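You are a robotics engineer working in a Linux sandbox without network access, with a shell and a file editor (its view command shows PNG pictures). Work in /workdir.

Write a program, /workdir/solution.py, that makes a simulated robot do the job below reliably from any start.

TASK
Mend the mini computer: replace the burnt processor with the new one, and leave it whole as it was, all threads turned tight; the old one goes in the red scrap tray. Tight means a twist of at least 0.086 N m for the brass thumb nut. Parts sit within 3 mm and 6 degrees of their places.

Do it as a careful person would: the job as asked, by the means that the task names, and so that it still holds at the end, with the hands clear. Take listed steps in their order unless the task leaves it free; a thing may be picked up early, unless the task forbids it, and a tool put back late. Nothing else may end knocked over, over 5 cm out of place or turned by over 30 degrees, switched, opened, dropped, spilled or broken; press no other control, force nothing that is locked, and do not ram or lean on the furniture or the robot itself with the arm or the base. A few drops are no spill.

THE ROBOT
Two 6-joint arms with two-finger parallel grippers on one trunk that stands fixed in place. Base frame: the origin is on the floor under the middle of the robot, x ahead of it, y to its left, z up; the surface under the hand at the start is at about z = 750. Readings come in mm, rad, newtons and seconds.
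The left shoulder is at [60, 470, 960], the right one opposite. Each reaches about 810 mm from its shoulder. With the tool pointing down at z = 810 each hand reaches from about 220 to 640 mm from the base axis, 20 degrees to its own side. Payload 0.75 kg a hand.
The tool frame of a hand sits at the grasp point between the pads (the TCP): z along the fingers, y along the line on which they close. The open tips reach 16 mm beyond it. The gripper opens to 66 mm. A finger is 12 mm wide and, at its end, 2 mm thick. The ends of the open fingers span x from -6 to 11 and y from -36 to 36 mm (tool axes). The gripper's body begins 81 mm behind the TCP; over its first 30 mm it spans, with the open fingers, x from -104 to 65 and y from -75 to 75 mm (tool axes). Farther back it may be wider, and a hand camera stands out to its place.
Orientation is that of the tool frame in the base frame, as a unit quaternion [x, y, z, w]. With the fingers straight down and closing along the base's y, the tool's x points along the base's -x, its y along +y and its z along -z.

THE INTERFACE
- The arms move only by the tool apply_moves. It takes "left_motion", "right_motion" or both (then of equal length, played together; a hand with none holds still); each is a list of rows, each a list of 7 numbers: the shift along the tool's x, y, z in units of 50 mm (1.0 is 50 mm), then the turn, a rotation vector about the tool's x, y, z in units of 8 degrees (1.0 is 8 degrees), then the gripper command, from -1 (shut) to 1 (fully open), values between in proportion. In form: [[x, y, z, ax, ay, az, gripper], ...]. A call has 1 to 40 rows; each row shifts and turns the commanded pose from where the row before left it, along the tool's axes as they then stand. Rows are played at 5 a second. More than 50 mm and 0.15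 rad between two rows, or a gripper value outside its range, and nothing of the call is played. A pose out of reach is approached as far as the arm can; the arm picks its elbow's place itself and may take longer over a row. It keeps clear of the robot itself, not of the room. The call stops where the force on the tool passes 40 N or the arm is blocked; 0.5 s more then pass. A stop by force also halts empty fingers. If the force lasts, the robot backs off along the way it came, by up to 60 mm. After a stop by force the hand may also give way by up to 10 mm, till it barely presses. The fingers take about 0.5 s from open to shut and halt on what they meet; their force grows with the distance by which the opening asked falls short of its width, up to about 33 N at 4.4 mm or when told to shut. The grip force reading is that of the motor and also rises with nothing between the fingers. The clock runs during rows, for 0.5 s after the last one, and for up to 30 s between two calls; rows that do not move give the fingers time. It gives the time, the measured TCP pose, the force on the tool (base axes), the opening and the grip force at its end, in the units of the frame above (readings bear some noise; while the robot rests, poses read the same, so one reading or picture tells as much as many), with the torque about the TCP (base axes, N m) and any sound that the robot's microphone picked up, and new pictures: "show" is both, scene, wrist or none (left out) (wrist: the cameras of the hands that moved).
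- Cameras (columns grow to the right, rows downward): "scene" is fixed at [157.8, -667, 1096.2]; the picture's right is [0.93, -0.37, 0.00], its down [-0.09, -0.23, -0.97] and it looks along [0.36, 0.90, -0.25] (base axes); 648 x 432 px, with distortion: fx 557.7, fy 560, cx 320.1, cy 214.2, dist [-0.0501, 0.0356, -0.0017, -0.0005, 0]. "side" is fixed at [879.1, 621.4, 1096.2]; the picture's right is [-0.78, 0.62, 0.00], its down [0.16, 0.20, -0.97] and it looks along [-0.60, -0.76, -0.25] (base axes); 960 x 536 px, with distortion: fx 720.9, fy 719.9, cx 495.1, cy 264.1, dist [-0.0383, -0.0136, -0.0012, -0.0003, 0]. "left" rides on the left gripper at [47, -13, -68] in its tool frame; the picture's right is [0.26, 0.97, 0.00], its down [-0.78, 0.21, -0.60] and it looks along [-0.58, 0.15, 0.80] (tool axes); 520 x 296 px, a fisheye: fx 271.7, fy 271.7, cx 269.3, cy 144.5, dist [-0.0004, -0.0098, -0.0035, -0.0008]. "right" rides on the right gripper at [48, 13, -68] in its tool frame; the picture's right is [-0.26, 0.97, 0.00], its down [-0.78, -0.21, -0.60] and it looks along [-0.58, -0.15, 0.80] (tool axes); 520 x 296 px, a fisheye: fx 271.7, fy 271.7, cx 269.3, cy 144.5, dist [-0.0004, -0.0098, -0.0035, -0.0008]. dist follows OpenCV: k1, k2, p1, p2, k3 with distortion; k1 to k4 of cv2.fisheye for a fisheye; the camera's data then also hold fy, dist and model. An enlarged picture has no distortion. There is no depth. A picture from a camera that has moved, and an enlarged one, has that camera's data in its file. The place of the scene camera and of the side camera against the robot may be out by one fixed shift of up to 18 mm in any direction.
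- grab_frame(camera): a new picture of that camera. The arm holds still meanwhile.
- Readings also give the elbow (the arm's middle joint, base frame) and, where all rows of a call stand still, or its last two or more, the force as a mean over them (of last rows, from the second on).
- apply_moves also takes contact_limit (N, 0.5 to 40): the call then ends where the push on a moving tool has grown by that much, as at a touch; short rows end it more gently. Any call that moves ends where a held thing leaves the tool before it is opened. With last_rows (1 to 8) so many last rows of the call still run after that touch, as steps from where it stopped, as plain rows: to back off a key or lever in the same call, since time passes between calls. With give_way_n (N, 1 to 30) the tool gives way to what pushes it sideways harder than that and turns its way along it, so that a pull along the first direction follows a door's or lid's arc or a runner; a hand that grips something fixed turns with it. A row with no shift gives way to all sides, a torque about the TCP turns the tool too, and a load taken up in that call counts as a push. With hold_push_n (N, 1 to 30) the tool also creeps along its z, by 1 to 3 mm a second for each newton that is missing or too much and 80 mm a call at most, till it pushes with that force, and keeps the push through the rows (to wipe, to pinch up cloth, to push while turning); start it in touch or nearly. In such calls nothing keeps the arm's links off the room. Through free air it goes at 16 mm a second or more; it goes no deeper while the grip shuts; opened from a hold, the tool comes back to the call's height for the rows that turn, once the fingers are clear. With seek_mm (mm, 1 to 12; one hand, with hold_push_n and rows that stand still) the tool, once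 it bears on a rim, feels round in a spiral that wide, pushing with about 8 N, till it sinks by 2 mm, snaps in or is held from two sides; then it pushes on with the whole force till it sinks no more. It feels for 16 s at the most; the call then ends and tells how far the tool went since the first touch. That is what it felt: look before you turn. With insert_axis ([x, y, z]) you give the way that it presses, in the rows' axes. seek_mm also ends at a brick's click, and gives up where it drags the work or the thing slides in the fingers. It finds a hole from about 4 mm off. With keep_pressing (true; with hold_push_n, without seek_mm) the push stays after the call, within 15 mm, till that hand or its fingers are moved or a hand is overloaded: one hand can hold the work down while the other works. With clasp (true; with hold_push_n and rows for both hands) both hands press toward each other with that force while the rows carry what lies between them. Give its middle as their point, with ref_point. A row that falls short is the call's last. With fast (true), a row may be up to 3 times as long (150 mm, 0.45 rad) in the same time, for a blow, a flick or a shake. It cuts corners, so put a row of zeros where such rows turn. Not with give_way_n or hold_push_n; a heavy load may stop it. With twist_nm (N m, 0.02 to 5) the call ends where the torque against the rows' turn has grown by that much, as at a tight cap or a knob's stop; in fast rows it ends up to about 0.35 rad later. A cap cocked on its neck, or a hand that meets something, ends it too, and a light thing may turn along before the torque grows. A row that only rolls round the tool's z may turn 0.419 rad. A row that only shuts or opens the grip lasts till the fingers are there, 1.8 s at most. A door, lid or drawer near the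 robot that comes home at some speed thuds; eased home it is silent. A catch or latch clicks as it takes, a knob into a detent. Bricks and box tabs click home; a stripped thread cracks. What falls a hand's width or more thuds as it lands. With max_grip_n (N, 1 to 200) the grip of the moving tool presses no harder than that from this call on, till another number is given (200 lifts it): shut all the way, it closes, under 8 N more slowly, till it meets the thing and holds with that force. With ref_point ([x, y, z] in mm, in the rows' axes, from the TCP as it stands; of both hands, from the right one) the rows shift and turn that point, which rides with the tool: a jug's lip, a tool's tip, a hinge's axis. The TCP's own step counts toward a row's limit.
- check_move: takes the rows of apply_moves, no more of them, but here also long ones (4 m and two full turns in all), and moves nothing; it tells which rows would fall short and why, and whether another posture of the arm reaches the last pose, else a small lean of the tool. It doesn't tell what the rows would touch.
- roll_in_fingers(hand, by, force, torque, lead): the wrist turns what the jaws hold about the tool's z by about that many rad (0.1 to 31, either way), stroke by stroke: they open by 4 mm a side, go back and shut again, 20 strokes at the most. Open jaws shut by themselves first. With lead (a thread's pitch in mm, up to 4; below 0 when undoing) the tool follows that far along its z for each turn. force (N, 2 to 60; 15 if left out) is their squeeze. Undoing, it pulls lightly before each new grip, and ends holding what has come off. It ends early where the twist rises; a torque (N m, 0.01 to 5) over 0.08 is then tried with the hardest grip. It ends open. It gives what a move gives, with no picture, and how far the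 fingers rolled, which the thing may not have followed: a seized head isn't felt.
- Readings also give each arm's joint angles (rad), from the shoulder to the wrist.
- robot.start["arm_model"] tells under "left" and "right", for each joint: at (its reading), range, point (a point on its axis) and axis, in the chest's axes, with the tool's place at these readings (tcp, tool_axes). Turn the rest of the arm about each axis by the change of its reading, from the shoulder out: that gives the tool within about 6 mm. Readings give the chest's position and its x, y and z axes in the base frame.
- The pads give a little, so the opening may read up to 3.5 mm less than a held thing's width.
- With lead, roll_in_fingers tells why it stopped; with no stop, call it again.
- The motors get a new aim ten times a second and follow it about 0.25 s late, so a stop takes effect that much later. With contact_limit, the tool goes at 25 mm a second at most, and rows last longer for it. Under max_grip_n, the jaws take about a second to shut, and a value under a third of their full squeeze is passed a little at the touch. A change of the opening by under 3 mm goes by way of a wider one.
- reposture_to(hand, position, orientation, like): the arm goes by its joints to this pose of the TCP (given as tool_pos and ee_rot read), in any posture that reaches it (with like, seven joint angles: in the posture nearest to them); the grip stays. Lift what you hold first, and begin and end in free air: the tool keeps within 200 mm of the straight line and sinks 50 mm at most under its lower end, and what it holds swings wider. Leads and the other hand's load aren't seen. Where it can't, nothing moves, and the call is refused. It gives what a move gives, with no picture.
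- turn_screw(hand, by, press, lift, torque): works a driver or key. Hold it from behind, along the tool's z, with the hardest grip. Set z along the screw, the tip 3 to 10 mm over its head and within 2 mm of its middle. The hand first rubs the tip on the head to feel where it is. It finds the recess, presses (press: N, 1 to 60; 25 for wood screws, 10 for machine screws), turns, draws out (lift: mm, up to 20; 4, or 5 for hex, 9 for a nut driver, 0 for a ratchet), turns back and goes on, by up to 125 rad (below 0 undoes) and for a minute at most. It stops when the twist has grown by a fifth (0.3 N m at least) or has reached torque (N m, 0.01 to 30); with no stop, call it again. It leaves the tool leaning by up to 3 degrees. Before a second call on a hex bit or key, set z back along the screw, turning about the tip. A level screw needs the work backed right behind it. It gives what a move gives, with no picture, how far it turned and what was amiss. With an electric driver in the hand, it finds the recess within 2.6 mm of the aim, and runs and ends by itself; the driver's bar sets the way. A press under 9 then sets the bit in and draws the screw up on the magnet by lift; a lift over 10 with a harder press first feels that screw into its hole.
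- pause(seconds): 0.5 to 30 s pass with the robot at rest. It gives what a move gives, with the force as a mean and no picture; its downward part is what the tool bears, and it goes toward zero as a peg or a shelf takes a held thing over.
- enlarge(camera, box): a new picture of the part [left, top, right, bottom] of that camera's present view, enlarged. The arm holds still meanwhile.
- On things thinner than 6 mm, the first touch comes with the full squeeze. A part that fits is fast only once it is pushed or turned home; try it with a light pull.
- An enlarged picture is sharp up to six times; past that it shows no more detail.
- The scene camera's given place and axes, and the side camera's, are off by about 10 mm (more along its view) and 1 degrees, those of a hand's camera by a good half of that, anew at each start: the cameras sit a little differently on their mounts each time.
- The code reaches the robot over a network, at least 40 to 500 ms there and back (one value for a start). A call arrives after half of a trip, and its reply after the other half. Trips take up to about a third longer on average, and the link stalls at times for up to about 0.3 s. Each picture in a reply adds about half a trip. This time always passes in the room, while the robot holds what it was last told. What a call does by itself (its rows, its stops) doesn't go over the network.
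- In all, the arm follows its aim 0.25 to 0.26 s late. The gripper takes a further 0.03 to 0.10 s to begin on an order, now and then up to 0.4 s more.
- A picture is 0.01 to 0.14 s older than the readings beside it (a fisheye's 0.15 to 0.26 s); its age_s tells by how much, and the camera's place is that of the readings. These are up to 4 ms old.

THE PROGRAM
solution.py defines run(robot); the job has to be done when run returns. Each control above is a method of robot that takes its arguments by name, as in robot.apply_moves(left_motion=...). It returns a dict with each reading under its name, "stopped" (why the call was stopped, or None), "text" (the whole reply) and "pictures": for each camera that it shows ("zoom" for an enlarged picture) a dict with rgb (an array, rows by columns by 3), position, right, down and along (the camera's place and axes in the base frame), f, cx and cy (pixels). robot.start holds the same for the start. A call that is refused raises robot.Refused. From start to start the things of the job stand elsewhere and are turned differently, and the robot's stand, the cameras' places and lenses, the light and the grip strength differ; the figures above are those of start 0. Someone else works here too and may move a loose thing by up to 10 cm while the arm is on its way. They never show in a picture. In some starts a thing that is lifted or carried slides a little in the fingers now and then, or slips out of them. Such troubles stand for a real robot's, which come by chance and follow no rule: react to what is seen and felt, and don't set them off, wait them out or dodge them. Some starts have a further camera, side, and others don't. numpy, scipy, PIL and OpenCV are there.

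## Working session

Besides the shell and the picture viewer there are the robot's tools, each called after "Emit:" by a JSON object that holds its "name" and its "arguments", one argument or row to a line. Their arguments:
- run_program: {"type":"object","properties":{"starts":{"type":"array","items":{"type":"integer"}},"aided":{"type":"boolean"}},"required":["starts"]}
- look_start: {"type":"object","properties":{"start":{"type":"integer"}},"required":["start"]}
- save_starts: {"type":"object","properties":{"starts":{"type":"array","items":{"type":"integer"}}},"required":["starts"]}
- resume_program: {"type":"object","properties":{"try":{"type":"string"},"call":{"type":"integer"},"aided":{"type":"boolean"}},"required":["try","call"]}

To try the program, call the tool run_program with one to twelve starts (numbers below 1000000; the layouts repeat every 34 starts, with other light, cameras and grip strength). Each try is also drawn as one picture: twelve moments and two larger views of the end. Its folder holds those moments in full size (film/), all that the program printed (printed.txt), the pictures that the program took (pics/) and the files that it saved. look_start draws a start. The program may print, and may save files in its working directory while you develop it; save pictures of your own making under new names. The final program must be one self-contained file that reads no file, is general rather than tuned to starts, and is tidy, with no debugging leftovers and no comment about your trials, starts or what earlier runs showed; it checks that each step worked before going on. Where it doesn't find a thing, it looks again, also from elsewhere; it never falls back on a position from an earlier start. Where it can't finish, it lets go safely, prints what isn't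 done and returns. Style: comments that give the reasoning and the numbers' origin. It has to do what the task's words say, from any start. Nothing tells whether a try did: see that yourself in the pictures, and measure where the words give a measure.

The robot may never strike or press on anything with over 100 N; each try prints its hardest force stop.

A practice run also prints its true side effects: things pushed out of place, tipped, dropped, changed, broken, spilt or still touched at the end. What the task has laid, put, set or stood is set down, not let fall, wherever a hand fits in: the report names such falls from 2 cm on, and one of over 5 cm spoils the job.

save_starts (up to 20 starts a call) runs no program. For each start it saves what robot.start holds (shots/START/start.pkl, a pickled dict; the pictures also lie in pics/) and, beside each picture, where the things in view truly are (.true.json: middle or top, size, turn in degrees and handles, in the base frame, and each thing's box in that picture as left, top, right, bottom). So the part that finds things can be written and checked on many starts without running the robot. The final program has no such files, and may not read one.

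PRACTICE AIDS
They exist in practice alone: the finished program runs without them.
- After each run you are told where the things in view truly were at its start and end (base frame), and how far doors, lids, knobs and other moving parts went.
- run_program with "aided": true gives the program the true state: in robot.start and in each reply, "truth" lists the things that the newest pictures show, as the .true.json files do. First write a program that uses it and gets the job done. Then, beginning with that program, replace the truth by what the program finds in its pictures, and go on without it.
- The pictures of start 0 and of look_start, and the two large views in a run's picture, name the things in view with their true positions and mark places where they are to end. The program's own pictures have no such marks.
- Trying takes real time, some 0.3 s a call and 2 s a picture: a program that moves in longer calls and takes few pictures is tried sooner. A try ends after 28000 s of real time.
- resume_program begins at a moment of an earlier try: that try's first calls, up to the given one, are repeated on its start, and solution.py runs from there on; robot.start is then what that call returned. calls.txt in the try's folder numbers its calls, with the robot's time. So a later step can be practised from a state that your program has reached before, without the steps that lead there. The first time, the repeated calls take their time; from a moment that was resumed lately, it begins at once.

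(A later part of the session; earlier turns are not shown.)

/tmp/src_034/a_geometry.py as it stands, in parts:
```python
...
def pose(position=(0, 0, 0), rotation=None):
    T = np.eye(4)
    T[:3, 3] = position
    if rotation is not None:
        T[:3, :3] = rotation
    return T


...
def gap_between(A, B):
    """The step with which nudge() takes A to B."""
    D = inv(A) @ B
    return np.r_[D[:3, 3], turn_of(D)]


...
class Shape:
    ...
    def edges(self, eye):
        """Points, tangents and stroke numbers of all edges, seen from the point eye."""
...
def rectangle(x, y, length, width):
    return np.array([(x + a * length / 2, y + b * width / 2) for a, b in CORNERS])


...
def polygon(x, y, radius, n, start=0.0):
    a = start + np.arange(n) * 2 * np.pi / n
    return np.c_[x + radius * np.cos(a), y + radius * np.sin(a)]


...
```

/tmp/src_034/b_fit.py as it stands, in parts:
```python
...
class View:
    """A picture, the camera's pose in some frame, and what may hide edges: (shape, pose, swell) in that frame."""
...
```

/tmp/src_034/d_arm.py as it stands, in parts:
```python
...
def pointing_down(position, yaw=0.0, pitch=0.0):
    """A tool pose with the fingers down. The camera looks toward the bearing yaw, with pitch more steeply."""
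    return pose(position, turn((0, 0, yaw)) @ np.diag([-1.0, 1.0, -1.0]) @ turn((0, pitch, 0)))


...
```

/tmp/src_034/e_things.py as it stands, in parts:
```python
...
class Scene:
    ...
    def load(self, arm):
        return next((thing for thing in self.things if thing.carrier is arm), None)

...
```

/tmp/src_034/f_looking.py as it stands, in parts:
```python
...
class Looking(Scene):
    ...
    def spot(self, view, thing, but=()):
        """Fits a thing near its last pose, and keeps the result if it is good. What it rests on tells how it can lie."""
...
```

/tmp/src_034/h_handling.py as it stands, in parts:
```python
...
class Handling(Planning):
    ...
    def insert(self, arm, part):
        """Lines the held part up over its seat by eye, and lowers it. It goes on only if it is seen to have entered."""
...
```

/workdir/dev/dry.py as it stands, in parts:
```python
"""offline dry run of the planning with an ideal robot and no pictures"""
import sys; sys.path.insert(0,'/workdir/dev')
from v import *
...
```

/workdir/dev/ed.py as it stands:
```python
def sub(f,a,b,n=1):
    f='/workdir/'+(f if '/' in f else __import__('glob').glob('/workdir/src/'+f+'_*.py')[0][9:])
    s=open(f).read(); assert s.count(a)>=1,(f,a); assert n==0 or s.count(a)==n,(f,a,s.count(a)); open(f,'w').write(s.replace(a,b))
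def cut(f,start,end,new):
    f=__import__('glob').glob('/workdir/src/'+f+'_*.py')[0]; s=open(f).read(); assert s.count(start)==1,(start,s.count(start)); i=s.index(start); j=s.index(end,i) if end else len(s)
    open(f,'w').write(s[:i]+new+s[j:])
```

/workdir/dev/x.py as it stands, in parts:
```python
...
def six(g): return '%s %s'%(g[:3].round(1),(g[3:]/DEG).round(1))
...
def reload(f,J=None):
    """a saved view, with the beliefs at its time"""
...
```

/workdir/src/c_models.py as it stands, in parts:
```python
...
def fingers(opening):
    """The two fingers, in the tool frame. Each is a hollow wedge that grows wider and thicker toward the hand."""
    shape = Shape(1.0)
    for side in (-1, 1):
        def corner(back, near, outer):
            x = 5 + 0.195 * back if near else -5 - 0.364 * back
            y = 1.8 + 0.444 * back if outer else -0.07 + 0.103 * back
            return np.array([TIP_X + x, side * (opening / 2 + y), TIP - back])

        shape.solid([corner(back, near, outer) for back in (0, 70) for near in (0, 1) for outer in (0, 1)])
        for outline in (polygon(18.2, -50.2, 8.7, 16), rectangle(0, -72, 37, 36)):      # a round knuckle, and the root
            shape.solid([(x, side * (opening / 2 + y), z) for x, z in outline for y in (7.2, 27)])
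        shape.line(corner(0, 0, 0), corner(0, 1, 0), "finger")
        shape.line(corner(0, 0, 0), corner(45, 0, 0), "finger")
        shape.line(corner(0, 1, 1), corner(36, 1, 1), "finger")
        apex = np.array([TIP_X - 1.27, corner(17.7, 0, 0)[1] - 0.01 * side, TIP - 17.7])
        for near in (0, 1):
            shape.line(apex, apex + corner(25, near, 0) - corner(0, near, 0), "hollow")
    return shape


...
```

View /tmp/m.png

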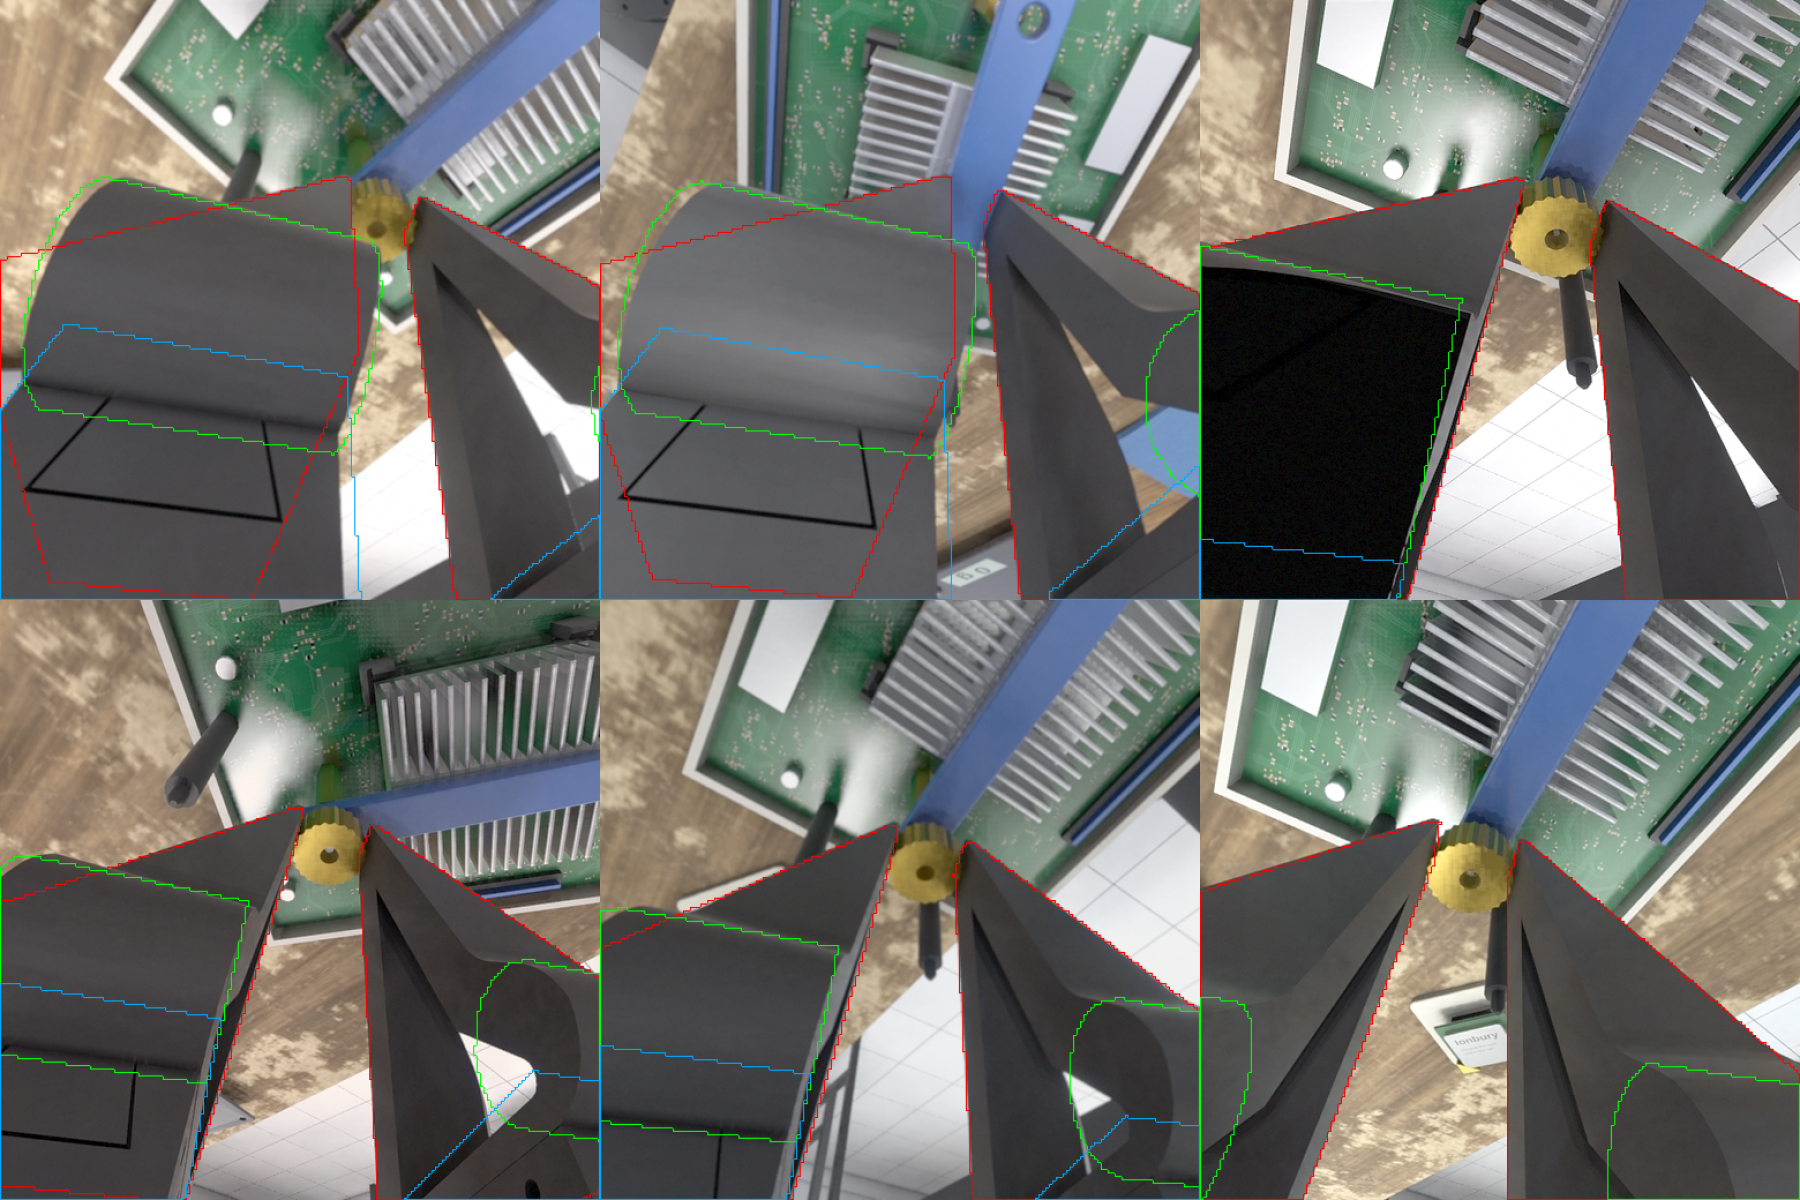

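```bash
cd /workdir; export OMP_NUM_THREADS=1 OPENBLAS_NUM_THREADS=1; python - <<'E'
import sys; sys.path.insert(0,'dev')
from ed import *
sub('c','polygon(18.2, -50.2, 8.7, 16), rectangle(0, -72, 37, 36)','polygon(18.2, -50.2, 8.2, 16), rectangle(0, -72, 36, 36)')
sub('c','for y in (7.2, 27)])','for y in (7.8, 26.5)])')
E
cat > /tmp/n.py <<'E'
import sys; sys.path.insert(0,'/workdir/dev')
from x import *
import glob
for r in ('034_start221','034_start227'):
  out=[]
  for f in sorted(glob.glob('/workdir/runs/'+r+'/*_v.pkl'),key=lambda f:int(os.path.basename(f)[:-6])):
    d=pickle.load(open(f,'rb'))
    if not any(c=='left' for l,c in d['things'][2:4]): continue
    J,view,d=reload(f); nut=[n for n in J.nuts if isinstance(n.carrier,Arm)][0]
    fits=[]; o=J.fit
    J.fit=lambda *a,**k:(fits.append(o(*a,**k)),fits[-1])[1]
    ok=J.spot(view,nut); g=gap_between(inv(pointing_down((0,0,0))),nut.local)
    print(r[-3:],os.path.basename(f)[:-6],ok,len(fits),'%.2f/%d'%(fits[-1].score,fits[-1].count),six(g),d['gap'])
    if len(out)>14: break
    out.append(1)
rng=np.random.default_rng(0); J,view,d=reload('/workdir/runs/034_start221/186_v.pkl'); eye=inv(d['tool'])@view.camera
held=pose((0.5,0,TIP+4.5),np.diag([-1.,1,-1])); n=[]
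for k in range(1000):
    e=eye.copy(); e[:3,3]=np.array([47,-13,-68])+rng.normal(size=3)*4.6
    v=View(view.picture,e,[(fingers(16.6),np.eye(4),1.0)]); n.append(len(v.edges(J.nuts[0].shape,held)[0]))
print(np.percentile(n,[0,.5,1,2,5,10,25,50,90]))
E
python /tmp/n.py
```

```text
221 174 True 1 0.78/70 [ -0.6   0.  -21.3] [  0.4  -0.2 180. ] 16.2
221 186 True 1 0.80/70 [  0.3   0.  -21.4] [   0.1    0.1 -180. ] 16.7
221 217 True 1 0.84/68 [  0.3  -0.  -21.6] [ -0.8  -0.1 180. ] 16.4
221 226 True 1 0.79/62 [  0.3   0.1 -21.3] [ -0.2   0.2 180. ] 16.0
221 261 True 1 0.89/77 [ -7.1  -0.2 -21.4] [-0.3 26.5  0.1] 16.8
221 264 True 1 0.81/79 [ -7.1  -0.2 -21.3] [-0.3 26.2  0.1] 16.8
221 266 True 1 0.91/75 [ -6.9  -0.1 -21.8] [ 0.1 25.7 -0. ] 16.8
221 350 True 1 0.80/64 [  1.    0.  -20.6] [   0.3    0.2 -180. ] 16.6
221 381 True 1 0.84/65 [  0.9   0.  -21. ] [  -1.1    0.1 -180. ] 16.6
221 414 True 1 0.82/69 [  0.4  -0.  -20.2] [  0.4  -0.1 180. ] 16.9
221 423 True 1 0.79/73 [ -0.6   0.1 -20.8] [  -0.8    0.1 -180. ] 16.8
221 432 True 1 0.78/62 [  1.4   0.  -22. ] [   0.2    0.2 -180. ] 16.3
221 441 True 1 0.81/72 [ -0.8   0.2 -20.1] [  0.3  -0.4 180. ] 16.7
221 471 True 1 0.82/70 [ -0.6   0.1 -20.5] [  0.4   0.1 180. ] 16.6
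221 538 True 1 0.83/84 [ -7.8  -0.3 -20.6] [-0.  45.6  0. ] 16.9
221 541 True 1 0.85/83 [ -7.6  -0.2 -20.8] [ 0.1 45.2 -0. ] 16.9
227 120 True 1 0.87/84 [  0.8  -0.  -21.3] [   1.6    0.2 -180. ] 16.6
227 129 True 1 0.84/88 [ -0.7  -0.1 -18.5] [   1.5   -0.1 -180. ] 16.5
227 138 True 1 0.87/89 [  0.5   0.  -22.2] [ -1.2   0.  180. ] 17.2
227 149 True 1 0.87/84 [  0.8  -0.1 -21.5] [ -1.1   0.  180. ] 16.4
227 159 True 1 0.86/75 [  4.9  -0.1 -18.7] [ -1.6   0.3 180. ] 15.8
227 168 True 1 0.89/82 [  1.1  -0.  -20.7] [ -0.9   0.1 180. ] 16.3
227 176 True 1 0.87/84 [  1.9  -0.2 -18.7] [   1.5   -0.3 -180. ] 16.4
227 204 True 1 0.86/86 [  1.5   0.  -20.8] [ -0.7   0.2 180. ] 16.9
227 214 True 1 0.86/77 [  0.7   0.  -21.3] [   0.2    0.1 -180. ] 16.1
227 224 True 1 0.92/70 [  4.5   0.  -20.7] [ -0.4   0.  180. ] 15.9
227 233 True 1 0.88/75 [  4.3  -0.  -19.6] [ -0.7   0.2 180. ] 16.1
227 244 True 1 0.86/88 [  1.4  -0.1 -18.9] [   0.9   -0.3 -180. ] 16.8
227 254 True 1 0.82/85 [  1.1  -0.1 -21.4] [  -0.     0.3 -180. ] 16.6
227 263 True 1 0.86/83 [ -0.5   0.  -19.8] [  -0.2    0.2 -180. ] 16.2
227 273 True 1 0.83/87 [  0.7  -0.1 -20.3] [   0.5   -0.  -180. ] 16.8
227 282 True 1 0.83/79 [  0.3   0.  -22.4] [   0.1    0.2 -180. ] 16.2
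[68.   77.   82.99 84.   86.   88.   88.   88.   92.  ]
```

```bash
cd /workdir; sed -n '255,292p' runs/034_start221/log.txt | cut -c1-190; echo ......; sed -n '225,294p' runs/034_start227/log.txt | cut -c1-190
```

```text
  174 fit nut0 0.00/0 BAD [0. 0. 0.] [0. 0. 0.] hand [ -4.7   0.  -20.5] [ 38.8  -0.  175.8] SEAT [ 4.3  2.8 10.9] tilt 24.4 yaw 0.0 0.0s
  174 fit nut0 0.00/0 BAD [0. 0. 0.] [0. 0. 0.] hand [  2.8   0.  -21.4] [  39.1    0.  -175.7] SEAT [-2.  -1.1 10.1] tilt 25.6 yaw 0.0 0.0s
  174 fit nut0 0.00/0 BAD [0. 0. 0.] [0. 0. 0.] hand [ -7.4   0.  -17.8] [ 75.9  -0.  163.2] SEAT [ 6.7  4.2 13.6] tilt 49.4 yaw 0.0 0.0s
  174 fit nut0 0.00/0 BAD [0. 0. 0.] [0. 0. 0.] hand [  6.1   0.  -19.4] [  76.2   -0.  -163.1] SEAT [-4.8 -2.8 12.1] tilt 50.6 yaw 0.0 0.0s
  175 move [399.1 113.9 829.1]@108 err [ 0.2 -0.2 -0.3] [ 0.4  0.4 -0.1] F [1.0, -0.3, 5.0] gap 16.2
  176 grip 28 -> 28.4 0.0 moved [-0.5 -0.2 -2.4]
  177 roll 2.70 {} -> 2.704 [0.21, 0.03, -0.04] gap 28.4
  178 fit computer 0.80/215  [ 0.5 -0.4 -0.2] [ 0.5 -0.1 -0.1] at [388.6  68.  749.9]@-103 0.2s
  178 fit nut0 0.75/141  [0.1 0.8 0.3] [-0.2  0.3  0. ]  SEAT [0.1 0.8 4.5] tilt 0.4 yaw 0.0 0.1s
  179 move [399.2 112.7 827.8]@159 err [ 1.   0.5 -0.9] [ 0.1 -0.2  0.3] F [0.2, -1.5, -5.6]
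  180 move [399.2 112.7 827.8]@159 err [ 1.1 -0.3  0.9] [-0.1 -0.1  0.1] F [-0.2, -0.3, -7.2]
  181 move [399.2 112.7 827.8]@159 err [ 0.8 -1.5  1.5] [-0.2 -0.2  0.1] F [9.6, -9.4, -4.0]
  182 move [399.2 112.7 827.8]@159 err [-0.2 -0.4  0.1] [ 0.  -0.1 -0.1] F [11.1, -11.7, -3.9]
  183 grip 0 -> 16.7 32.7 moved [0.9 0.5 1. ]
  184 roll -2.70 {} -> -2.697 [-0.31, -0.15, 0.02] gap 16.7
  185 move [399.5 113.6 834.3]@109 err [-0.3 -0.2 -1.2] [ 0.1  0.2 -0.1] F [0.7, -0.2, -6.5] gap 16.7
  186 fit computer 0.91/155  [-0.5  0.5  0.3] [ 0.6 -0.4  0.1] at [389.2  68.4 750.2]@-103 0.2s
  186 fit nut0 0.00/0 BAD [0. 0. 0.] [0. 0. 0.] hand [ -0.6   0.  -21. ] [ -0.3   0.  180. ] SEAT [1.  0.7 9.2] tilt 0.6 yaw 0.0 0.0s
  186 fit nut0 0.00/0 BAD [0. 0. 0.] [0. 0. 0.] hand [ -0.6   0.  -21. ] [ -0.3   0.  180. ] SEAT [1.  0.7 9.2] tilt 0.6 yaw 0.0 0.0s
  186 fit nut0 0.00/0 BAD [0. 0. 0.] [0. 0. 0.] hand [ -4.  -0. -20.] [ -38.7    0.  -175.8] SEAT [ 3.8  2.5 10.2] tilt 24.6 yaw 0.0 0.0s
  186 fit nut0 0.00/0 BAD [0. 0. 0.] [0. 0. 0.] hand [  2.8  -0.  -20.5] [-39.3   0.  175.7] SEAT [-2.  -1.1  9.7] tilt 25.5 yaw 0.0 0.0s
  186 fit nut0 0.00/0 BAD [0. 0. 0.] [0. 0. 0.] hand [ -6.6   0.  -17.7] [ -75.8    0.  -163.3] SEAT [ 6.   3.8 12.5] tilt 49.6 yaw 0.0 0.0s
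  186 fit nut0 0.00/0 BAD [0. 0. 0.] [0. 0. 0.] hand [  5.8   0.  -18.6] [-76.3   0.  163. ] SEAT [-4.5 -2.6 11.6] tilt 50.5 yaw 0.0 0.0s
  187 move [399.5 113.6 828.3]@109 err [-0.  -0.5 -0.6] [ 0.1  0.3 -0.1] F [2.1, -2.2, 7.0] gap 16.7
  188 grip 28 -> 27.9 0.1 moved [-0.2  0.2 -1. ]
  189 roll 2.70 {} -> 2.702 [0.22, 0.19, -0.01] gap 27.9
  190 fit computer 0.81/218  [ 0.1 -0.5 -0.6] [ 0.4 -0.   0. ] at [388.6  68.4 749.6]@-103 0.1s
  190 fit nut0 0.78/142  [0.1 0.9 0.5] [-0.   0.1  0. ]  SEAT [0.1 0.9 4.7] tilt 0.1 yaw 0.0 0.1s
  191 move [399.4 113.1 827.8]@159 err [-0.2  1.7 -0.7] [-0.1  0.2  0.1] F [1.6, -1.8, -7.0]
  192 move [399.4 113.1 827.8]@159 err [1.2 0.1 0.9] [-0.2  0.1 -0. ] F [-7.8, 8.0, 2.1]
  193 move [399.4 113.1 827.8]@159 err [ 0.4 -0.4 -1. ] [-0.1  0.1 -0. ] F [3.0, -1.1, 4.0]
  194 grip 0 -> 16.2 32.9 moved [-0.1  0.1 -0.3]
  ## 195 apply_moves {} ['stopped in row 7 (left hand): the held thing left the tool; the commanded pose is now the measured one']
  195 roll -2.70 {} -> 0.695 [0.21, 0.1, -0.04] gap 0.3
  TROUBLE the thumb nut has rolled out of the fingers
 PRINT Setback: the thumb nut has rolled out of the fingers.
 > 195 t311 recover nut0
  197 grip 8.3 -> 8.0 0.0 moved [-0.4  1.1  0. ]
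......
  148 move [441.  207.  834.7]@121 err [ 0.1 -0.1 -0.6] [-0.   0.   0.5] F [8.4, -6.3, -7.9] gap 16.4
  149 fit computer 0.95/209  [ 0.4  0.1 -0.1] [ 0.4 -0.3 -0.1] at [457.7 165.2 749.3]@-68 0.2s
  149 fit nut0 0.00/0 BAD [0. 0. 0.] [0. 0. 0.] hand [  1.3   0.  -21.6] [ -0.7   0.  180. ] SEAT [ 0.2  0.6 10.4] tilt 0.2 yaw 0.0 0.0s
  149 fit nut0 0.00/0 BAD [0. 0. 0.] [0. 0. 0.] hand [  1.3   0.  -21.6] [ -0.7   0.  180. ] SEAT [ 0.2  0.6 10.4] tilt 0.2 yaw 0.0 0.0s
  149 fit nut0 0.00/0 BAD [0. 0. 0.] [0. 0. 0.] hand [ -2.4   0.  -21.4] [ -38.3    0.  -175.9] SEAT [ 4.   1.2 10.7] tilt 24.8 yaw 0.0 0.0s
  149 fit nut0 0.00/0 BAD [ 0.6  0.  -0.4] [-0.   0.4  0. ] hand [  4.4  -0.  -20.8] [  40.3    0.1 -175.4] SEAT [-2.8  0.1 11.2] tilt 25.6 yaw 0.0 0.0s
  149 fit nut0 0.00/0 BAD [0. 0. 0.] [0. 0. 0.] hand [ -5.7   0.  -19.6] [ -75.4    0.  -163.4] SEAT [ 7.2  1.8 12.5] tilt 49.8 yaw 0.0 0.0s
  149 fit nut0 0.59/7 BAD [ 1.3 -0.2  3.3] [ 1.  -7.9 -0. ] hand [  4.1   0.2 -16.4] [-65.2   1.4 167.3] SEAT [-2.5 -0.1 15.6] tilt 42.3 yaw 0.0 0.0s
  150 move [441.  207.  828.7]@121 err [-0.6  0.4 -0.5] [0.1 0.1 0.1] F [1.5, -0.2, 7.2] gap 16.4
  151 grip 28 -> 28.5 0.1 moved [-0.6  0.4 -0.5]
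  152 roll 2.70 {} -> 2.702 [-0.09, -0.22, -0.04] gap 28.5
  153 fit computer 0.84/267  [ 0.2 -0.6  0.5] [ 0.4 -0.2  0.1] at [457.2 164.8 749.8]@-68 0.2s
  153 fit nut0 0.84/142  [0.3 0.6 0.4] [-0.1  0.2 -0. ]  SEAT [0.3 0.6 4.6] tilt 0.2 yaw 0.0 0.1s
  154 move [440.  207.5 827.8]@172 err [ 0.7 -0.3  1.7] [-0.2 -0.   0.3] F [0.7, 0.6, -6.9]
  155 move [440.  207.5 827.8]@172 err [-0.1  0.6  0.3] [-0.2 -0.2  0.2] F [1.2, -0.7, 3.3]
  156 grip 0 -> 16.7 28.7 moved [-0.3  0.2 -0.3]
  157 roll -2.70 {} -> -2.683 [0.07, 0.32, -0.11] gap 16.1
  158 move [439.1 206.2 831.4]@120 err [ 0.1 -0.9 -0.6] [-0.2  0.   0.8] F [1.0, -0.5, -8.0] gap 15.8
  159 fit computer 0.94/211  [-3.7 -0.9 -0.8] [ 0.3 -0.1  2. ] at [455.  167.9 749.1]@-66 0.1s
  159 fit nut0 0.00/0 BAD [0. 0. 0.] [0. 0. 0.] hand [  0.6   0.  -18.1] [   0.    0. -180.] SEAT [ 5.   1.2 10.7] tilt 0.3 yaw 0.0 0.0s
  159 fit nut0 0.00/0 BAD [0. 0. 0.] [0. 0. 0.] hand [  0.6   0.  -18.1] [   0.    0. -180.] SEAT [ 5.   1.2 10.7] tilt 0.3 yaw 0.0 0.0s
  159 fit nut0 0.00/0 BAD [0. 0. 0.] [0. 0. 0.] hand [ -1.6   0.  -17.9] [ 38.9   0.  175.7] SEAT [ 7.2  1.5 11. ] tilt 25.3 yaw 0.0 0.0s
  159 fit nut0 0.00/0 BAD [0. 0. 0.] [0. 0. 0.] hand [  2.7   0.  -17.4] [  39.     0.  -175.7] SEAT [ 2.9  1.  11.4] tilt 24.7 yaw 0.0 0.0s
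  159 fit nut0 0.00/0 BAD [0. 0. 0.] [0. 0. 0.] hand [ -3.5  -0.  -16.7] [ 76.1   0.  163.1] SEAT [ 9.1  1.7 12.1] tilt 50.3 yaw 0.0 0.0s
  159 fit nut0 0.00/0 BAD [0. 0. 0.] [0. 0. 0.] hand [  4.3   0.  -15.8] [-76.1  -0.  163.1] SEAT [ 1.3  0.8 13. ] tilt 49.7 yaw 0.0 0.0s
  160 move [439.1 206.2 825.4]@120 err [ 0.4 -0.7  0.5] [-0.1 -0.   0.1] F [-1.2, -0.5, 8.6] gap 15.8
  161 grip 28 -> 27.9 0.2 moved [-0.4  0.3 -2.4]
  162 roll 2.70 {} -> 2.700 [0.16, 0.08, -0.01] gap 27.9
  163 fit computer 0.82/238  [1.  0.3 0.8] [ 0.4 -0.2 -0. ] at [455.6 167.1 749.9]@-66 0.2s
  163 fit nut0 0.86/140  [0.2 0.4 0.2] [-0.1  0.2 -0. ]  SEAT [0.2 0.4 4.4] tilt 0.2 yaw 0.0 0.1s
  164 move [436.8 209.  827.7]@172 err [ 0.5 -0.3 -1.2] [-0.2 -0.1  0.1] F [10.7, -7.6, -5.6]
  165 grip 0 -> 16.5 29.2 moved [0.1 0.4 0.9]
  166 roll -2.70 {} -> -2.698 [-0.05, -0.05, 0.0] gap 16.5
  167 move [436.8 209.2 834.4]@122 err [ 0.6 -1.  -0.3] [-0.1  0.1  0. ] F [-0.4, -0.8, -7.4] gap 16.3
  168 fit computer 0.95/202  [-0.5  0.3 -0.6] [ 0.4 -0.2 -0. ] at [455.7 167.6 749.3]@-66 0.1s
  168 fit nut0 0.00/0 BAD [0. 0. 0.] [0. 0. 0.] hand [ -0.1  -0.  -21.2] [   0.3   -0.  -180. ] SEAT [ 2.   0.4 10.8] tilt 0.1 yaw 0.0 0.0s
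  168 fit nut0 0.00/0 BAD [0. 0. 0.] [0. 0. 0.] hand [ -0.1  -0.  -21.2] [   0.3   -0.  -180. ] SEAT [ 2.   0.4 10.8] tilt 0.1 yaw 0.0 0.0s
  168 fit nut0 0.00/0 BAD [ 0.  -0.   0.2] [ 0.  -0.3 -0. ] hand [ -3.5   0.  -20.2] [ -39.1   -0.  -175.7] SEAT [ 5.3  0.8 11.9] tilt 25.3 yaw 0.0 0.0s
  168 fit nut0 0.00/0 BAD [0. 0. 0.] [0. 0. 0.] hand [  3.4   0.  -20.5] [-39.3   0.  175.7] SEAT [-1.5 -0.1 11.5] tilt 25.0 yaw 0.0 0.0s
  168 fit nut0 0.00/1 BAD [0. 0. 0.] [0. 0. 0.] hand [ -6.4   0.  -18.2] [ -75.8    0.  -163.3] SEAT [ 8.2  1.2 13.8] tilt 50.0 yaw 0.0 0.0s
  168 fit nut0 0.00/0 BAD [0. 0. 0.] [0. 0. 0.] hand [  6.3   0.  -18.3] [  76.3   -0.  -163. ] SEAT [-4.3 -0.4 13.7] tilt 50.0 yaw 0.0 0.0s
  169 move [436.8 209.2 828.4]@122 err [ 0.1 -0.5  0.3] [-0.1  0.   0. ] F [0.6, -0.5, 4.7] gap 16.3
  170 grip 28 -> 27.9 0.1 moved [-0.8  0.5 -1.7]
  171 roll 2.70 {} -> 2.695 [-0.06, -0.27, -0.06] gap 27.9
  172 fit computer 0.81/257  [-0.2 -1.1  0. ] [ 0.3 -0.2  0.3] at [454.6 167.4 749.3]@-66 0.2s
  172 fit nut0 0.87/142  [0.3 0.5 0.3] [-0.   0.4 -0. ]  SEAT [0.3 0.5 4.5] tilt 0.4 yaw 0.0 0.1s
  173 grip 0 -> 17.0 28.8 moved [ 0.3 -0.2  0. ]
  174 roll -2.70 {} -> -2.681 [-0.15, -0.29, -0.22] gap 16.4
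  175 move [435.7 210.4 831.6]@121 err [-0.  -0.8  0.3] [-0.2  0.   0.5] F [-0.2, -1.4, -9.0] gap 16.4
  176 fit computer 0.93/193  [-2.5  0.5  0.2] [ 0.5 -0.2  1.1] at [454.1 169.9 749.5]@-65 0.2s
  176 fit nut0 0.44/18 BAD [0.8 0.1 0.4] [-0.1 -4.   0. ] hand [ -1.9  -0.1 -18.6] [  -6.6    0.1 -179.9] SEAT [ 4.4  1.2 10.9] tilt 4.2 yaw 0.0 0.0s
  176 fit nut0 0.55/27 BAD [2.9 1.3 6.8] [-2.2 -3.2 -0.1] hand [ -4.   -1.3 -12.2] [  5.4  -3.5 179.8] SEAT [ 6.3  2.6 17.3] tilt 4.2 yaw 0.0 0.0s
  176 fit nut0 0.61/8 BAD [-1.4  0.4 -2.1] [-0.3  6.6 -0. ] hand [ -3.2  -0.4 -20.5] [ 29.1  -0.4 177.6] SEAT [5.6 1.7 9. ] tilt 18.6 yaw 0.0 0.0s
  176 fit nut0 0.57/9 BAD [-0.2  0.3 -0.6] [-0.5  3.  -0. ] hand [  1.9  -0.3 -19.3] [  43.3    0.8 -174.6] SEAT [ 0.5  1.1 10.1] tilt 27.8 yaw 0.0 0.0s
  176 fit nut0 0.00/0 BAD [-2.4  0.2 -1.4] [-0.5  0.6 -0. ] hand [ -4.8  -0.2 -18.8] [ 75.4  -0.7 163.2] SEAT [ 7.3  1.7 10.7] tilt 49.6 yaw 0.0 0.0s
  176 fit nut0 0.96/5 BAD [-4.4  0.1 -2.9] [-0.1 -3.6  0. ] hand [  8.9  -0.1 -16.2] [  70.7    0.2 -165.5] SEAT [-6.4  0.2 13.3] tilt 46.2 yaw 0.0 0.1s
  177 move [435.7 210.4 825.6]@121 err [-0.8 -0.2 -0.3] [-0.2  0.   0.1] F [2.1, -2.2, 6.8] gap 16.4
  178 grip 28 -> 28.3 0.1 moved [-0.3  1.3 -1. ]
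  179 roll 2.70 {} -> 2.698 [0.2, 0.15, -0.01] gap 28.3
  180 fit computer 0.80/248  [-0.2 -0.3 -0.4] [ 0.4 -0.1  0.3] at [453.7 169.9 749.1]@-64 0.2s
  180 fit nut0 0.85/142  [0.3 0.7 0.5] [ 0.   0.3 -0. ]  SEAT [0.3 0.7 4.7] tilt 0.3 yaw 0.0 0.1s
  181 move [434.1 211.3 827.2]@172 err [-1.3  0.3 -0.9] [0.3 0.3 0.1] F [8.0, -7.0, -5.4]
  182 move [434.1 211.3 827.2]@172 err [0.7 0.3 0.4] [-0.2 -0.1  0.1] F [11.3, -9.1, -3.8]
  183 grip 0 -> 16.7 29.0 moved [-0.3 -0.2 -0. ]
  ## 184 apply_moves {} ['stopped in row 8 (left hand): the held thing left the tool; the commanded pose is now the measured one']
  184 roll -2.70 {} -> 0.567 [-0.15, -0.13, 0.06] gap 0.0
  TROUBLE the thumb nut has rolled out of the fingers
 PRINT Setback: the thumb nut has rolled out of the fingers.
 > 184 t272 recover nut0
  186 grip 8.0 -> 8.1 0.0 moved [0.7 1.4 0. ]
```

```bash
cd /workdir; sed -n '470,502p;985,1030p' runs/034_start227/log.txt | grep -v "0.00/0 BAD" | cut -c1-190; echo ...; sed -n '1075,1093p' runs/034_start227/log.txt | cut -c1-190
```

```text
  290 fit nut0 0.64/5 BAD [-0.8  0.4 -2.7] [-0.2  1.9 -0. ] hand [  0.1  -0.4 -23.3] [ -2.7  -0.3 180. ] SEAT [0.3 0.5 7.3] tilt 2.0 yaw 0.0 0.0s
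  290 fit nut0 0.39/3 BAD [-0.1  0.  -0.5] [-0.   0.3 -0. ] hand [ -6.6  -0.  -17.8] [ 75.8  -0.  163.2] SEAT [ 7.1  0.  12.8] tilt 49.7 yaw 0.0 0.0s
  290 fit nut0 0.69/9 BAD [ 0.9 -0.1 -1.5] [-0.3  0.3  0. ] hand [  6.    0.1 -20. ] [  76.2    0.4 -162.9] SEAT [-5.5  0.3 10.6] tilt 50.3 yaw 0.0 0.0s
  291 move [424.1 213.9 826.8]@120 err [-0.4  0.3 -0.4] [0.2 0.2 0.1] F [-2.1, 1.6, 10.0] gap 16.5
  292 grip 28 -> 28.6 0.1 moved [ 0.3 -0.2 -2.2]
  293 roll 2.70 {} -> 2.717 [0.03, -0.1, -0.02] gap 28.6
  294 fit computer 0.78/276  [ 0.2 -0.7  0.4] [ 0.2 -0.   0.1] at [448.  174.2 749.2]@-58 0.2s
  294 fit nut0 0.86/140  [0.1 0.1 0.1] [ 0.1  0.7 -0. ]  SEAT [0.1 0.1 4.3] tilt 0.7 yaw 0.0 0.1s
  295 move [423.4 213.  826.9]@171 err [ 0.7  1.1 -0.8] [0.1 0.2 0. ] F [7.4, -4.4, -6.7]
  296 move [423.4 213.  826.9]@171 err [ 0.7  1.1 -0.8] [0.1 0.2 0. ] F [6.4, -3.3, -5.4]
  297 move [423.4 213.  826.9]@171 err [ 0.  -0.6  0.5] [ 0.  0. -0.] F [7.7, -5.3, -5.6]
  298 grip 0 -> 16.7 28.9 moved [0.2 0.3 0. ]
  299 roll -2.70 {} -> -2.672 [0.26, 0.18, -0.08] gap 16.7
  300 move [423.2 212.7 834.4]@119 err [ 0.4 -0.3  1. ] [-0.2 -0.2  0.7] F [1.3, 0.0, -7.2] gap 16.7
  301 fit computer 0.92/204  [0.3 0.3 0.7] [ 0.2 -0.2 -0. ] at [448.4 174.1 749.9]@-58 0.2s
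  301 fit nut0 0.97/3 BAD [-0.1 -0.   0.7] [ 0.   0.4 -0. ] hand [  0.4   0.  -21.2] [ -0.9   0.  180. ] SEAT [ 0.5 -0.2 11.4] tilt 0.4 yaw 0.0 0.0s
  301 fit nut0 0.98/3 BAD [-0.2 -0.   0.7] [ 0.   1.1 -0. ] hand [  0.5   0.  -21.2] [ -2.1   0.1 180. ] SEAT [ 0.4 -0.2 11.4] tilt 1.1 yaw 0.0 0.0s
  301 fit nut0 0.62/47  [-8.8 -0.2 20.1] [ 3.7 15.8 -0.4] hand [12.9  0.2 -6.6] [ -14.1   -5.7 -178.9] SEAT [-12.1   0.   26. ] tilt 10.1 yaw 0.0 0.1s
  302 move [423.6 212.4 847.8]@120 err [ 0.   0.  -0.1] [0.1 0.1 0. ] F [1.1, -0.3, -6.7] gap 16.7
 > 302 t445 park L nut0
  > 302 t445 set_down L nut0 parking
   > 302 t445 parking L nut0
   < parking [544.  268.  749.3]@137
   303 move [533.5 277.  779.8]@-43 err [ 2.4 -3.   0.1] [-0.3 -0.  -0.4] F [-8.7, 2.5, 3.5] gap 16.7
   304 fit nut0 0.58/44  [ 6.3  0.1 -2.3] [-0.1  1.5 -0. ] hand [ 6.3 -0.1 -8. ] [ 11.7  -0.2 179.6] 0.1s
   305 move [538.7 273.  761.4]@-43 err [ 0.6 -2.7  8.5] [-0.2 -0.2 -0.3] F [-15.4, 5.8, 14.8] gap 16.8
   TROUBLE something is in the way of a thumb nut
  TROUBLE something is in the way of a thumb nut
 PRINT Setback: something is in the way of a thumb nut.
 > 306 t455 recover nut0
  308 move [540.1 270.1 786.7]@-43 err [-3.9  0.5 -8. ] [ 0.2  0.9 -0.1] F [1.2, -1.5, -8.2] gap 16.7
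 > 637 t1013 insert L heat sink
  638 move [436.3 175.  820. ]@-65 err [ 3.5  0.1 -1. ] [ 0.6 -0.5 -0.7] F [1.9, -1.5, 3.2] gap 55.4
  639 fit computer 0.92/424  [ 0.1  0.2 -0.1] [-0.   0.2  0.1] at [435.4 177.3 748.9]@-65 0.4s
  639 fit heat sink 0.84/568  [-0.   0.  -0.1] [-0.2  0.   0.4] hand [ -2.2   0.  -25.2] [-0.2 -0.3  0.4] SEAT [ 1.1  3.3 20.1] tilt 0.7 yaw -0.8 0.1s
  640 move [436.5 175.  810. ]@-65 err [-0.4  0.6 -0.2] [0.3 0.2 0.2] F [1.9, -1.1, 3.6] gap 55.4
  641 fit computer 0.93/414  [-0.2 -0.2 -0.3] [-0.1  0.3  0.1] at [435.2 177.4 748.6]@-64 0.4s
  641 fit heat sink 0.85/567  [ 0. -0. -0.] [-0.2 -0.   0.4] hand [ -2.2  -0.  -25.2] [-0.3 -0.3  0.4] SEAT [-0.7  0.  11.1] tilt 0.3 yaw 0.1 0.1s
  642 move [436.3 175.1 801.8]@-65 err [-0.5  0.   0.3] [ 0.   0.  -0.4] F [2.1, -2.4, 3.0] gap 55.4
  643 fit computer 0.93/411  [0.6 0.2 0.7] [-0.   0.1 -0. ] at [435.7 177.  749.3]@-65 0.4s
  643 fit heat sink 0.86/563  [ 0. -0.  0.] [-0.3 -0.   0.4] hand [ -2.2  -0.  -25.2] [-0.3 -0.3  0.4] SEAT [-0.8 -0.6  2.6] tilt 0.2 yaw -0.4 0.1s
  644 move [436.6 174.8 796.5]@-65 err [-0.2 -0.1  3.4] [ 0.  0. -0.] F [-5.7, 4.6, 6.7] gap 55.4
  645 fit computer 0.92/404  [0.3 0.2 0.2] [ 0.   0.1 -0. ] at [436.  176.7 749.5]@-65 0.2s
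  645 fit heat sink 0.86/563  [-0. -0.  0.] [-0.2  0.   0.4] hand [ -2.2  -0.  -25.2] [-0.2 -0.3  0.4] SEAT [-0.4 -0.4  0.2] tilt 0.1 yaw -0.0 0.2s
 > 645 t1024 let_go L heat sink computer
  646 grip 66 -> 65.9 0.0 moved [-0.9  0.7 -3.3]
  647 move [435.6 175.  824.5]@-65 err [-0.9  1.   0.7] [ 0.  -0.  -0.1] F [0.4, -0.1, -7.4]
  648 fit computer 0.94/544  [ 0.2  0.  -0. ] [ 0.   0.1 -0.1] at [436.1 176.5 749.5]@-65 0.4s
  648 fit heat sink 0.92/571  [ 0.1 -0.  -0. ] [-0.  -0.2  0. ]  SEAT [-0.3 -0.4  0.2] tilt 0.2 yaw 0.0 0.1s
< attempt True
=== step 11 put in the clamp bar call 648 t 1027.2
> 648 t1027 attempt put_in clamp bar
 > 648 t1027 take L clamp bar
  649 move [417.4 497.1 794. ]@5 err [ 1.3 -3.8  1.2] [-0.7  0.2 -0.4] F [1.8, -0.4, 5.8]
  650 fit clamp bar 0.62/248  [-0.8 -0.2 -0.4] [ 0.6 -0.3  0.1]  0.1s
  651 move [416.9 497.  775.6]@5 err [-0.8 -2.  -0.3] [-0.6  0.1  0.1] F [2.2, 0.7, 5.4]
  652 move [416.9 497.  775.6]@5 err [ 0.1 -1.  -1.3] [-0.5  0.1  0.4] F [-8.4, -1.4, 3.5]
  653 fit clamp bar 0.56/262 BAD [ 0.6  0.4 -0.4] [ 0.2 -0.2 -0.2]  0.2s
  653 fit clamp bar 0.75/263  [ 0.9  1.7 -3.5] [ 6.2 -3.  -0.8]  0.5s
  654 move [416.9 497.  763.4]@4 err [ 1.  -1.9  4.4] [-0.3 -0.1 -0.6] F [-2.8, -1.1, 19.4]
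  655 move [416.6 497.6 762. ]@4 err [ 0.2 -2.3  5. ] [-0.1 -0.1 -0.6] F [-4.5, -2.9, 25.2]
  656 move [416.6 498.1 760.9]@4 err [ 1.6 -2.7  6.9] [-0.1 -0.2 -0.6] F [-15.1, -3.2, 24.4]
  657 move [416.2 498.5 760.4]@4 err [ 1.6 -3.5  7.1] [-0.2 -0.4 -0.7] F [-5.8, -3.0, 29.6]
  658 move [416.  499.1 760.4]@4 err [ 1.9 -4.1  7.1] [-0.2 -0.4 -0.8] F [-6.0, -3.8, 30.1]
  659 move [415.7 499.7 760.4]@4 err [ 1.4 -4.3  6.7] [-0.2 -0.3 -0.7] F [-6.1, -2.5, 30.6]
  660 move [415.6 500.  760.4]@4 err [ 1.5 -4.6  6.7] [-0.2 -0.3 -0.7] F [-9.1, -3.4, 28.1]
  TROUBLE the fingers didn't get down beside the clamp bar
 PRINT Setback: the fingers didn't get down beside the clamp bar.
 > 660 t1042 recover clamp bar
  662 move [416.  493.  786.9]@4 err [-0.9 -0.8  1.1] [-0.4  0.4 -0.8] F [8.4, 1.2, -7.4]
  > 662 t1045 refind L computer
   663 move [392.6 175.3 929.2]@-38 err [ 2.   5.1 -1.1] [ 1.  -0.5  0. ] F [-7.1, 6.6, -2.2]
   664 grip 66.0 -> 65.9 0.0 moved [0.5 0.  0.6]
   665 fit computer 0.90/1154  [-0.7  0.1  0.1] [-0.1  0.1  0. ] at [435.8 177.2 749.6]@-65 0.2s
  > 665 t1048 refind L clamp bar
   666 move [402.9 476.1 862.7]@5 err [2.9 0.6 0.4] [-0.4 -0.3  0.2] F [10.8, 0.3, -2.3]
   667 fit clamp bar 0.87/280  [-0.2 -0.4 -0.2] [ 2.1 -0.6  0.1]  0.1s
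...
    702 fit clamp bar 0.61/205  [-5.5 -0.7 -1. ] [ 0.1  0.3 -0.1]  0.1s
 > 702 t1110 take L clamp bar
  703 move [413.5 497.4 792.2]@5 err [-0.9  0.6 -1.5] [0.1 0.3 0. ] F [2.8, 0.7, 2.8]
  704 fit clamp bar 0.66/252  [-1.1 -0.1  1.4] [ 0.5 -0.3  0.1]  0.1s
  705 move [412.  497.  775.5]@5 err [ 0.8 -1.6  0.3] [-0.1  0.   0.1] F [0.3, 0.6, 3.1]
  706 move [412.  497.  775.5]@5 err [ 1.5 -1.9  1.3] [-0.1 -0.3 -0.5] F [9.8, 0.0, -6.8]
  707 move [412.  497.  775.5]@5 err [ 0.2 -0.7 -0.5] [-0.1 -0.1 -0.2] F [1.0, -0.1, 3.8]
  708 fit clamp bar 0.56/262 BAD [ 0.5  0.8 -0.5] [ 0.4 -0.4  0.2]  0.1s
  708 fit clamp bar 0.68/262  [ 0.7  1.7 -3. ] [ 3.7 -2.7 -0.4]  0.4s
  709 move [411.9 497.7 763.9]@4 err [ 0.8 -1.6  2.7] [-0.1 -0.1 -0.3] F [2.0, 0.1, 16.0]
  710 move [411.7 498.2 763.1]@4 err [ 1.7 -1.9  3.9] [-0.1 -0.4 -0.4] F [-6.3, -2.0, 15.7]
  711 move [411.2 498.6 762.1]@4 err [ 2.1 -2.3  4.8] [-0.1 -0.4 -0.4] F [-4.7, -1.8, 17.8]
  712 move [410.8 499.  761.2]@4 err [ 2.6 -2.7  5.7] [-0.1 -0.4 -0.6] F [-4.2, -2.5, 18.4]
  713 move [410.3 499.5 760.9]@4 err [ 2.6 -3.2  5.9] [-0.1 -0.3 -0.6] F [-2.5, -2.4, 19.3]
  714 move [410.  499.9 760.9]@4 err [ 2.9 -3.6  5.9] [-0.1 -0.3 -0.6] F [-2.1, -2.7, 20.6]
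  715 move [409.7 500.3 760.9]@4 err [ 3.4 -4.   5.9] [-0.1 -0.4 -0.6] F [-0.9, -3.0, 20.5]
  TROUBLE the fingers didn't get down beside the clamp bar
 PRINT Setback: the fingers didn't get down beside the clamp bar.
 > 715 t1124 recover clamp bar
```

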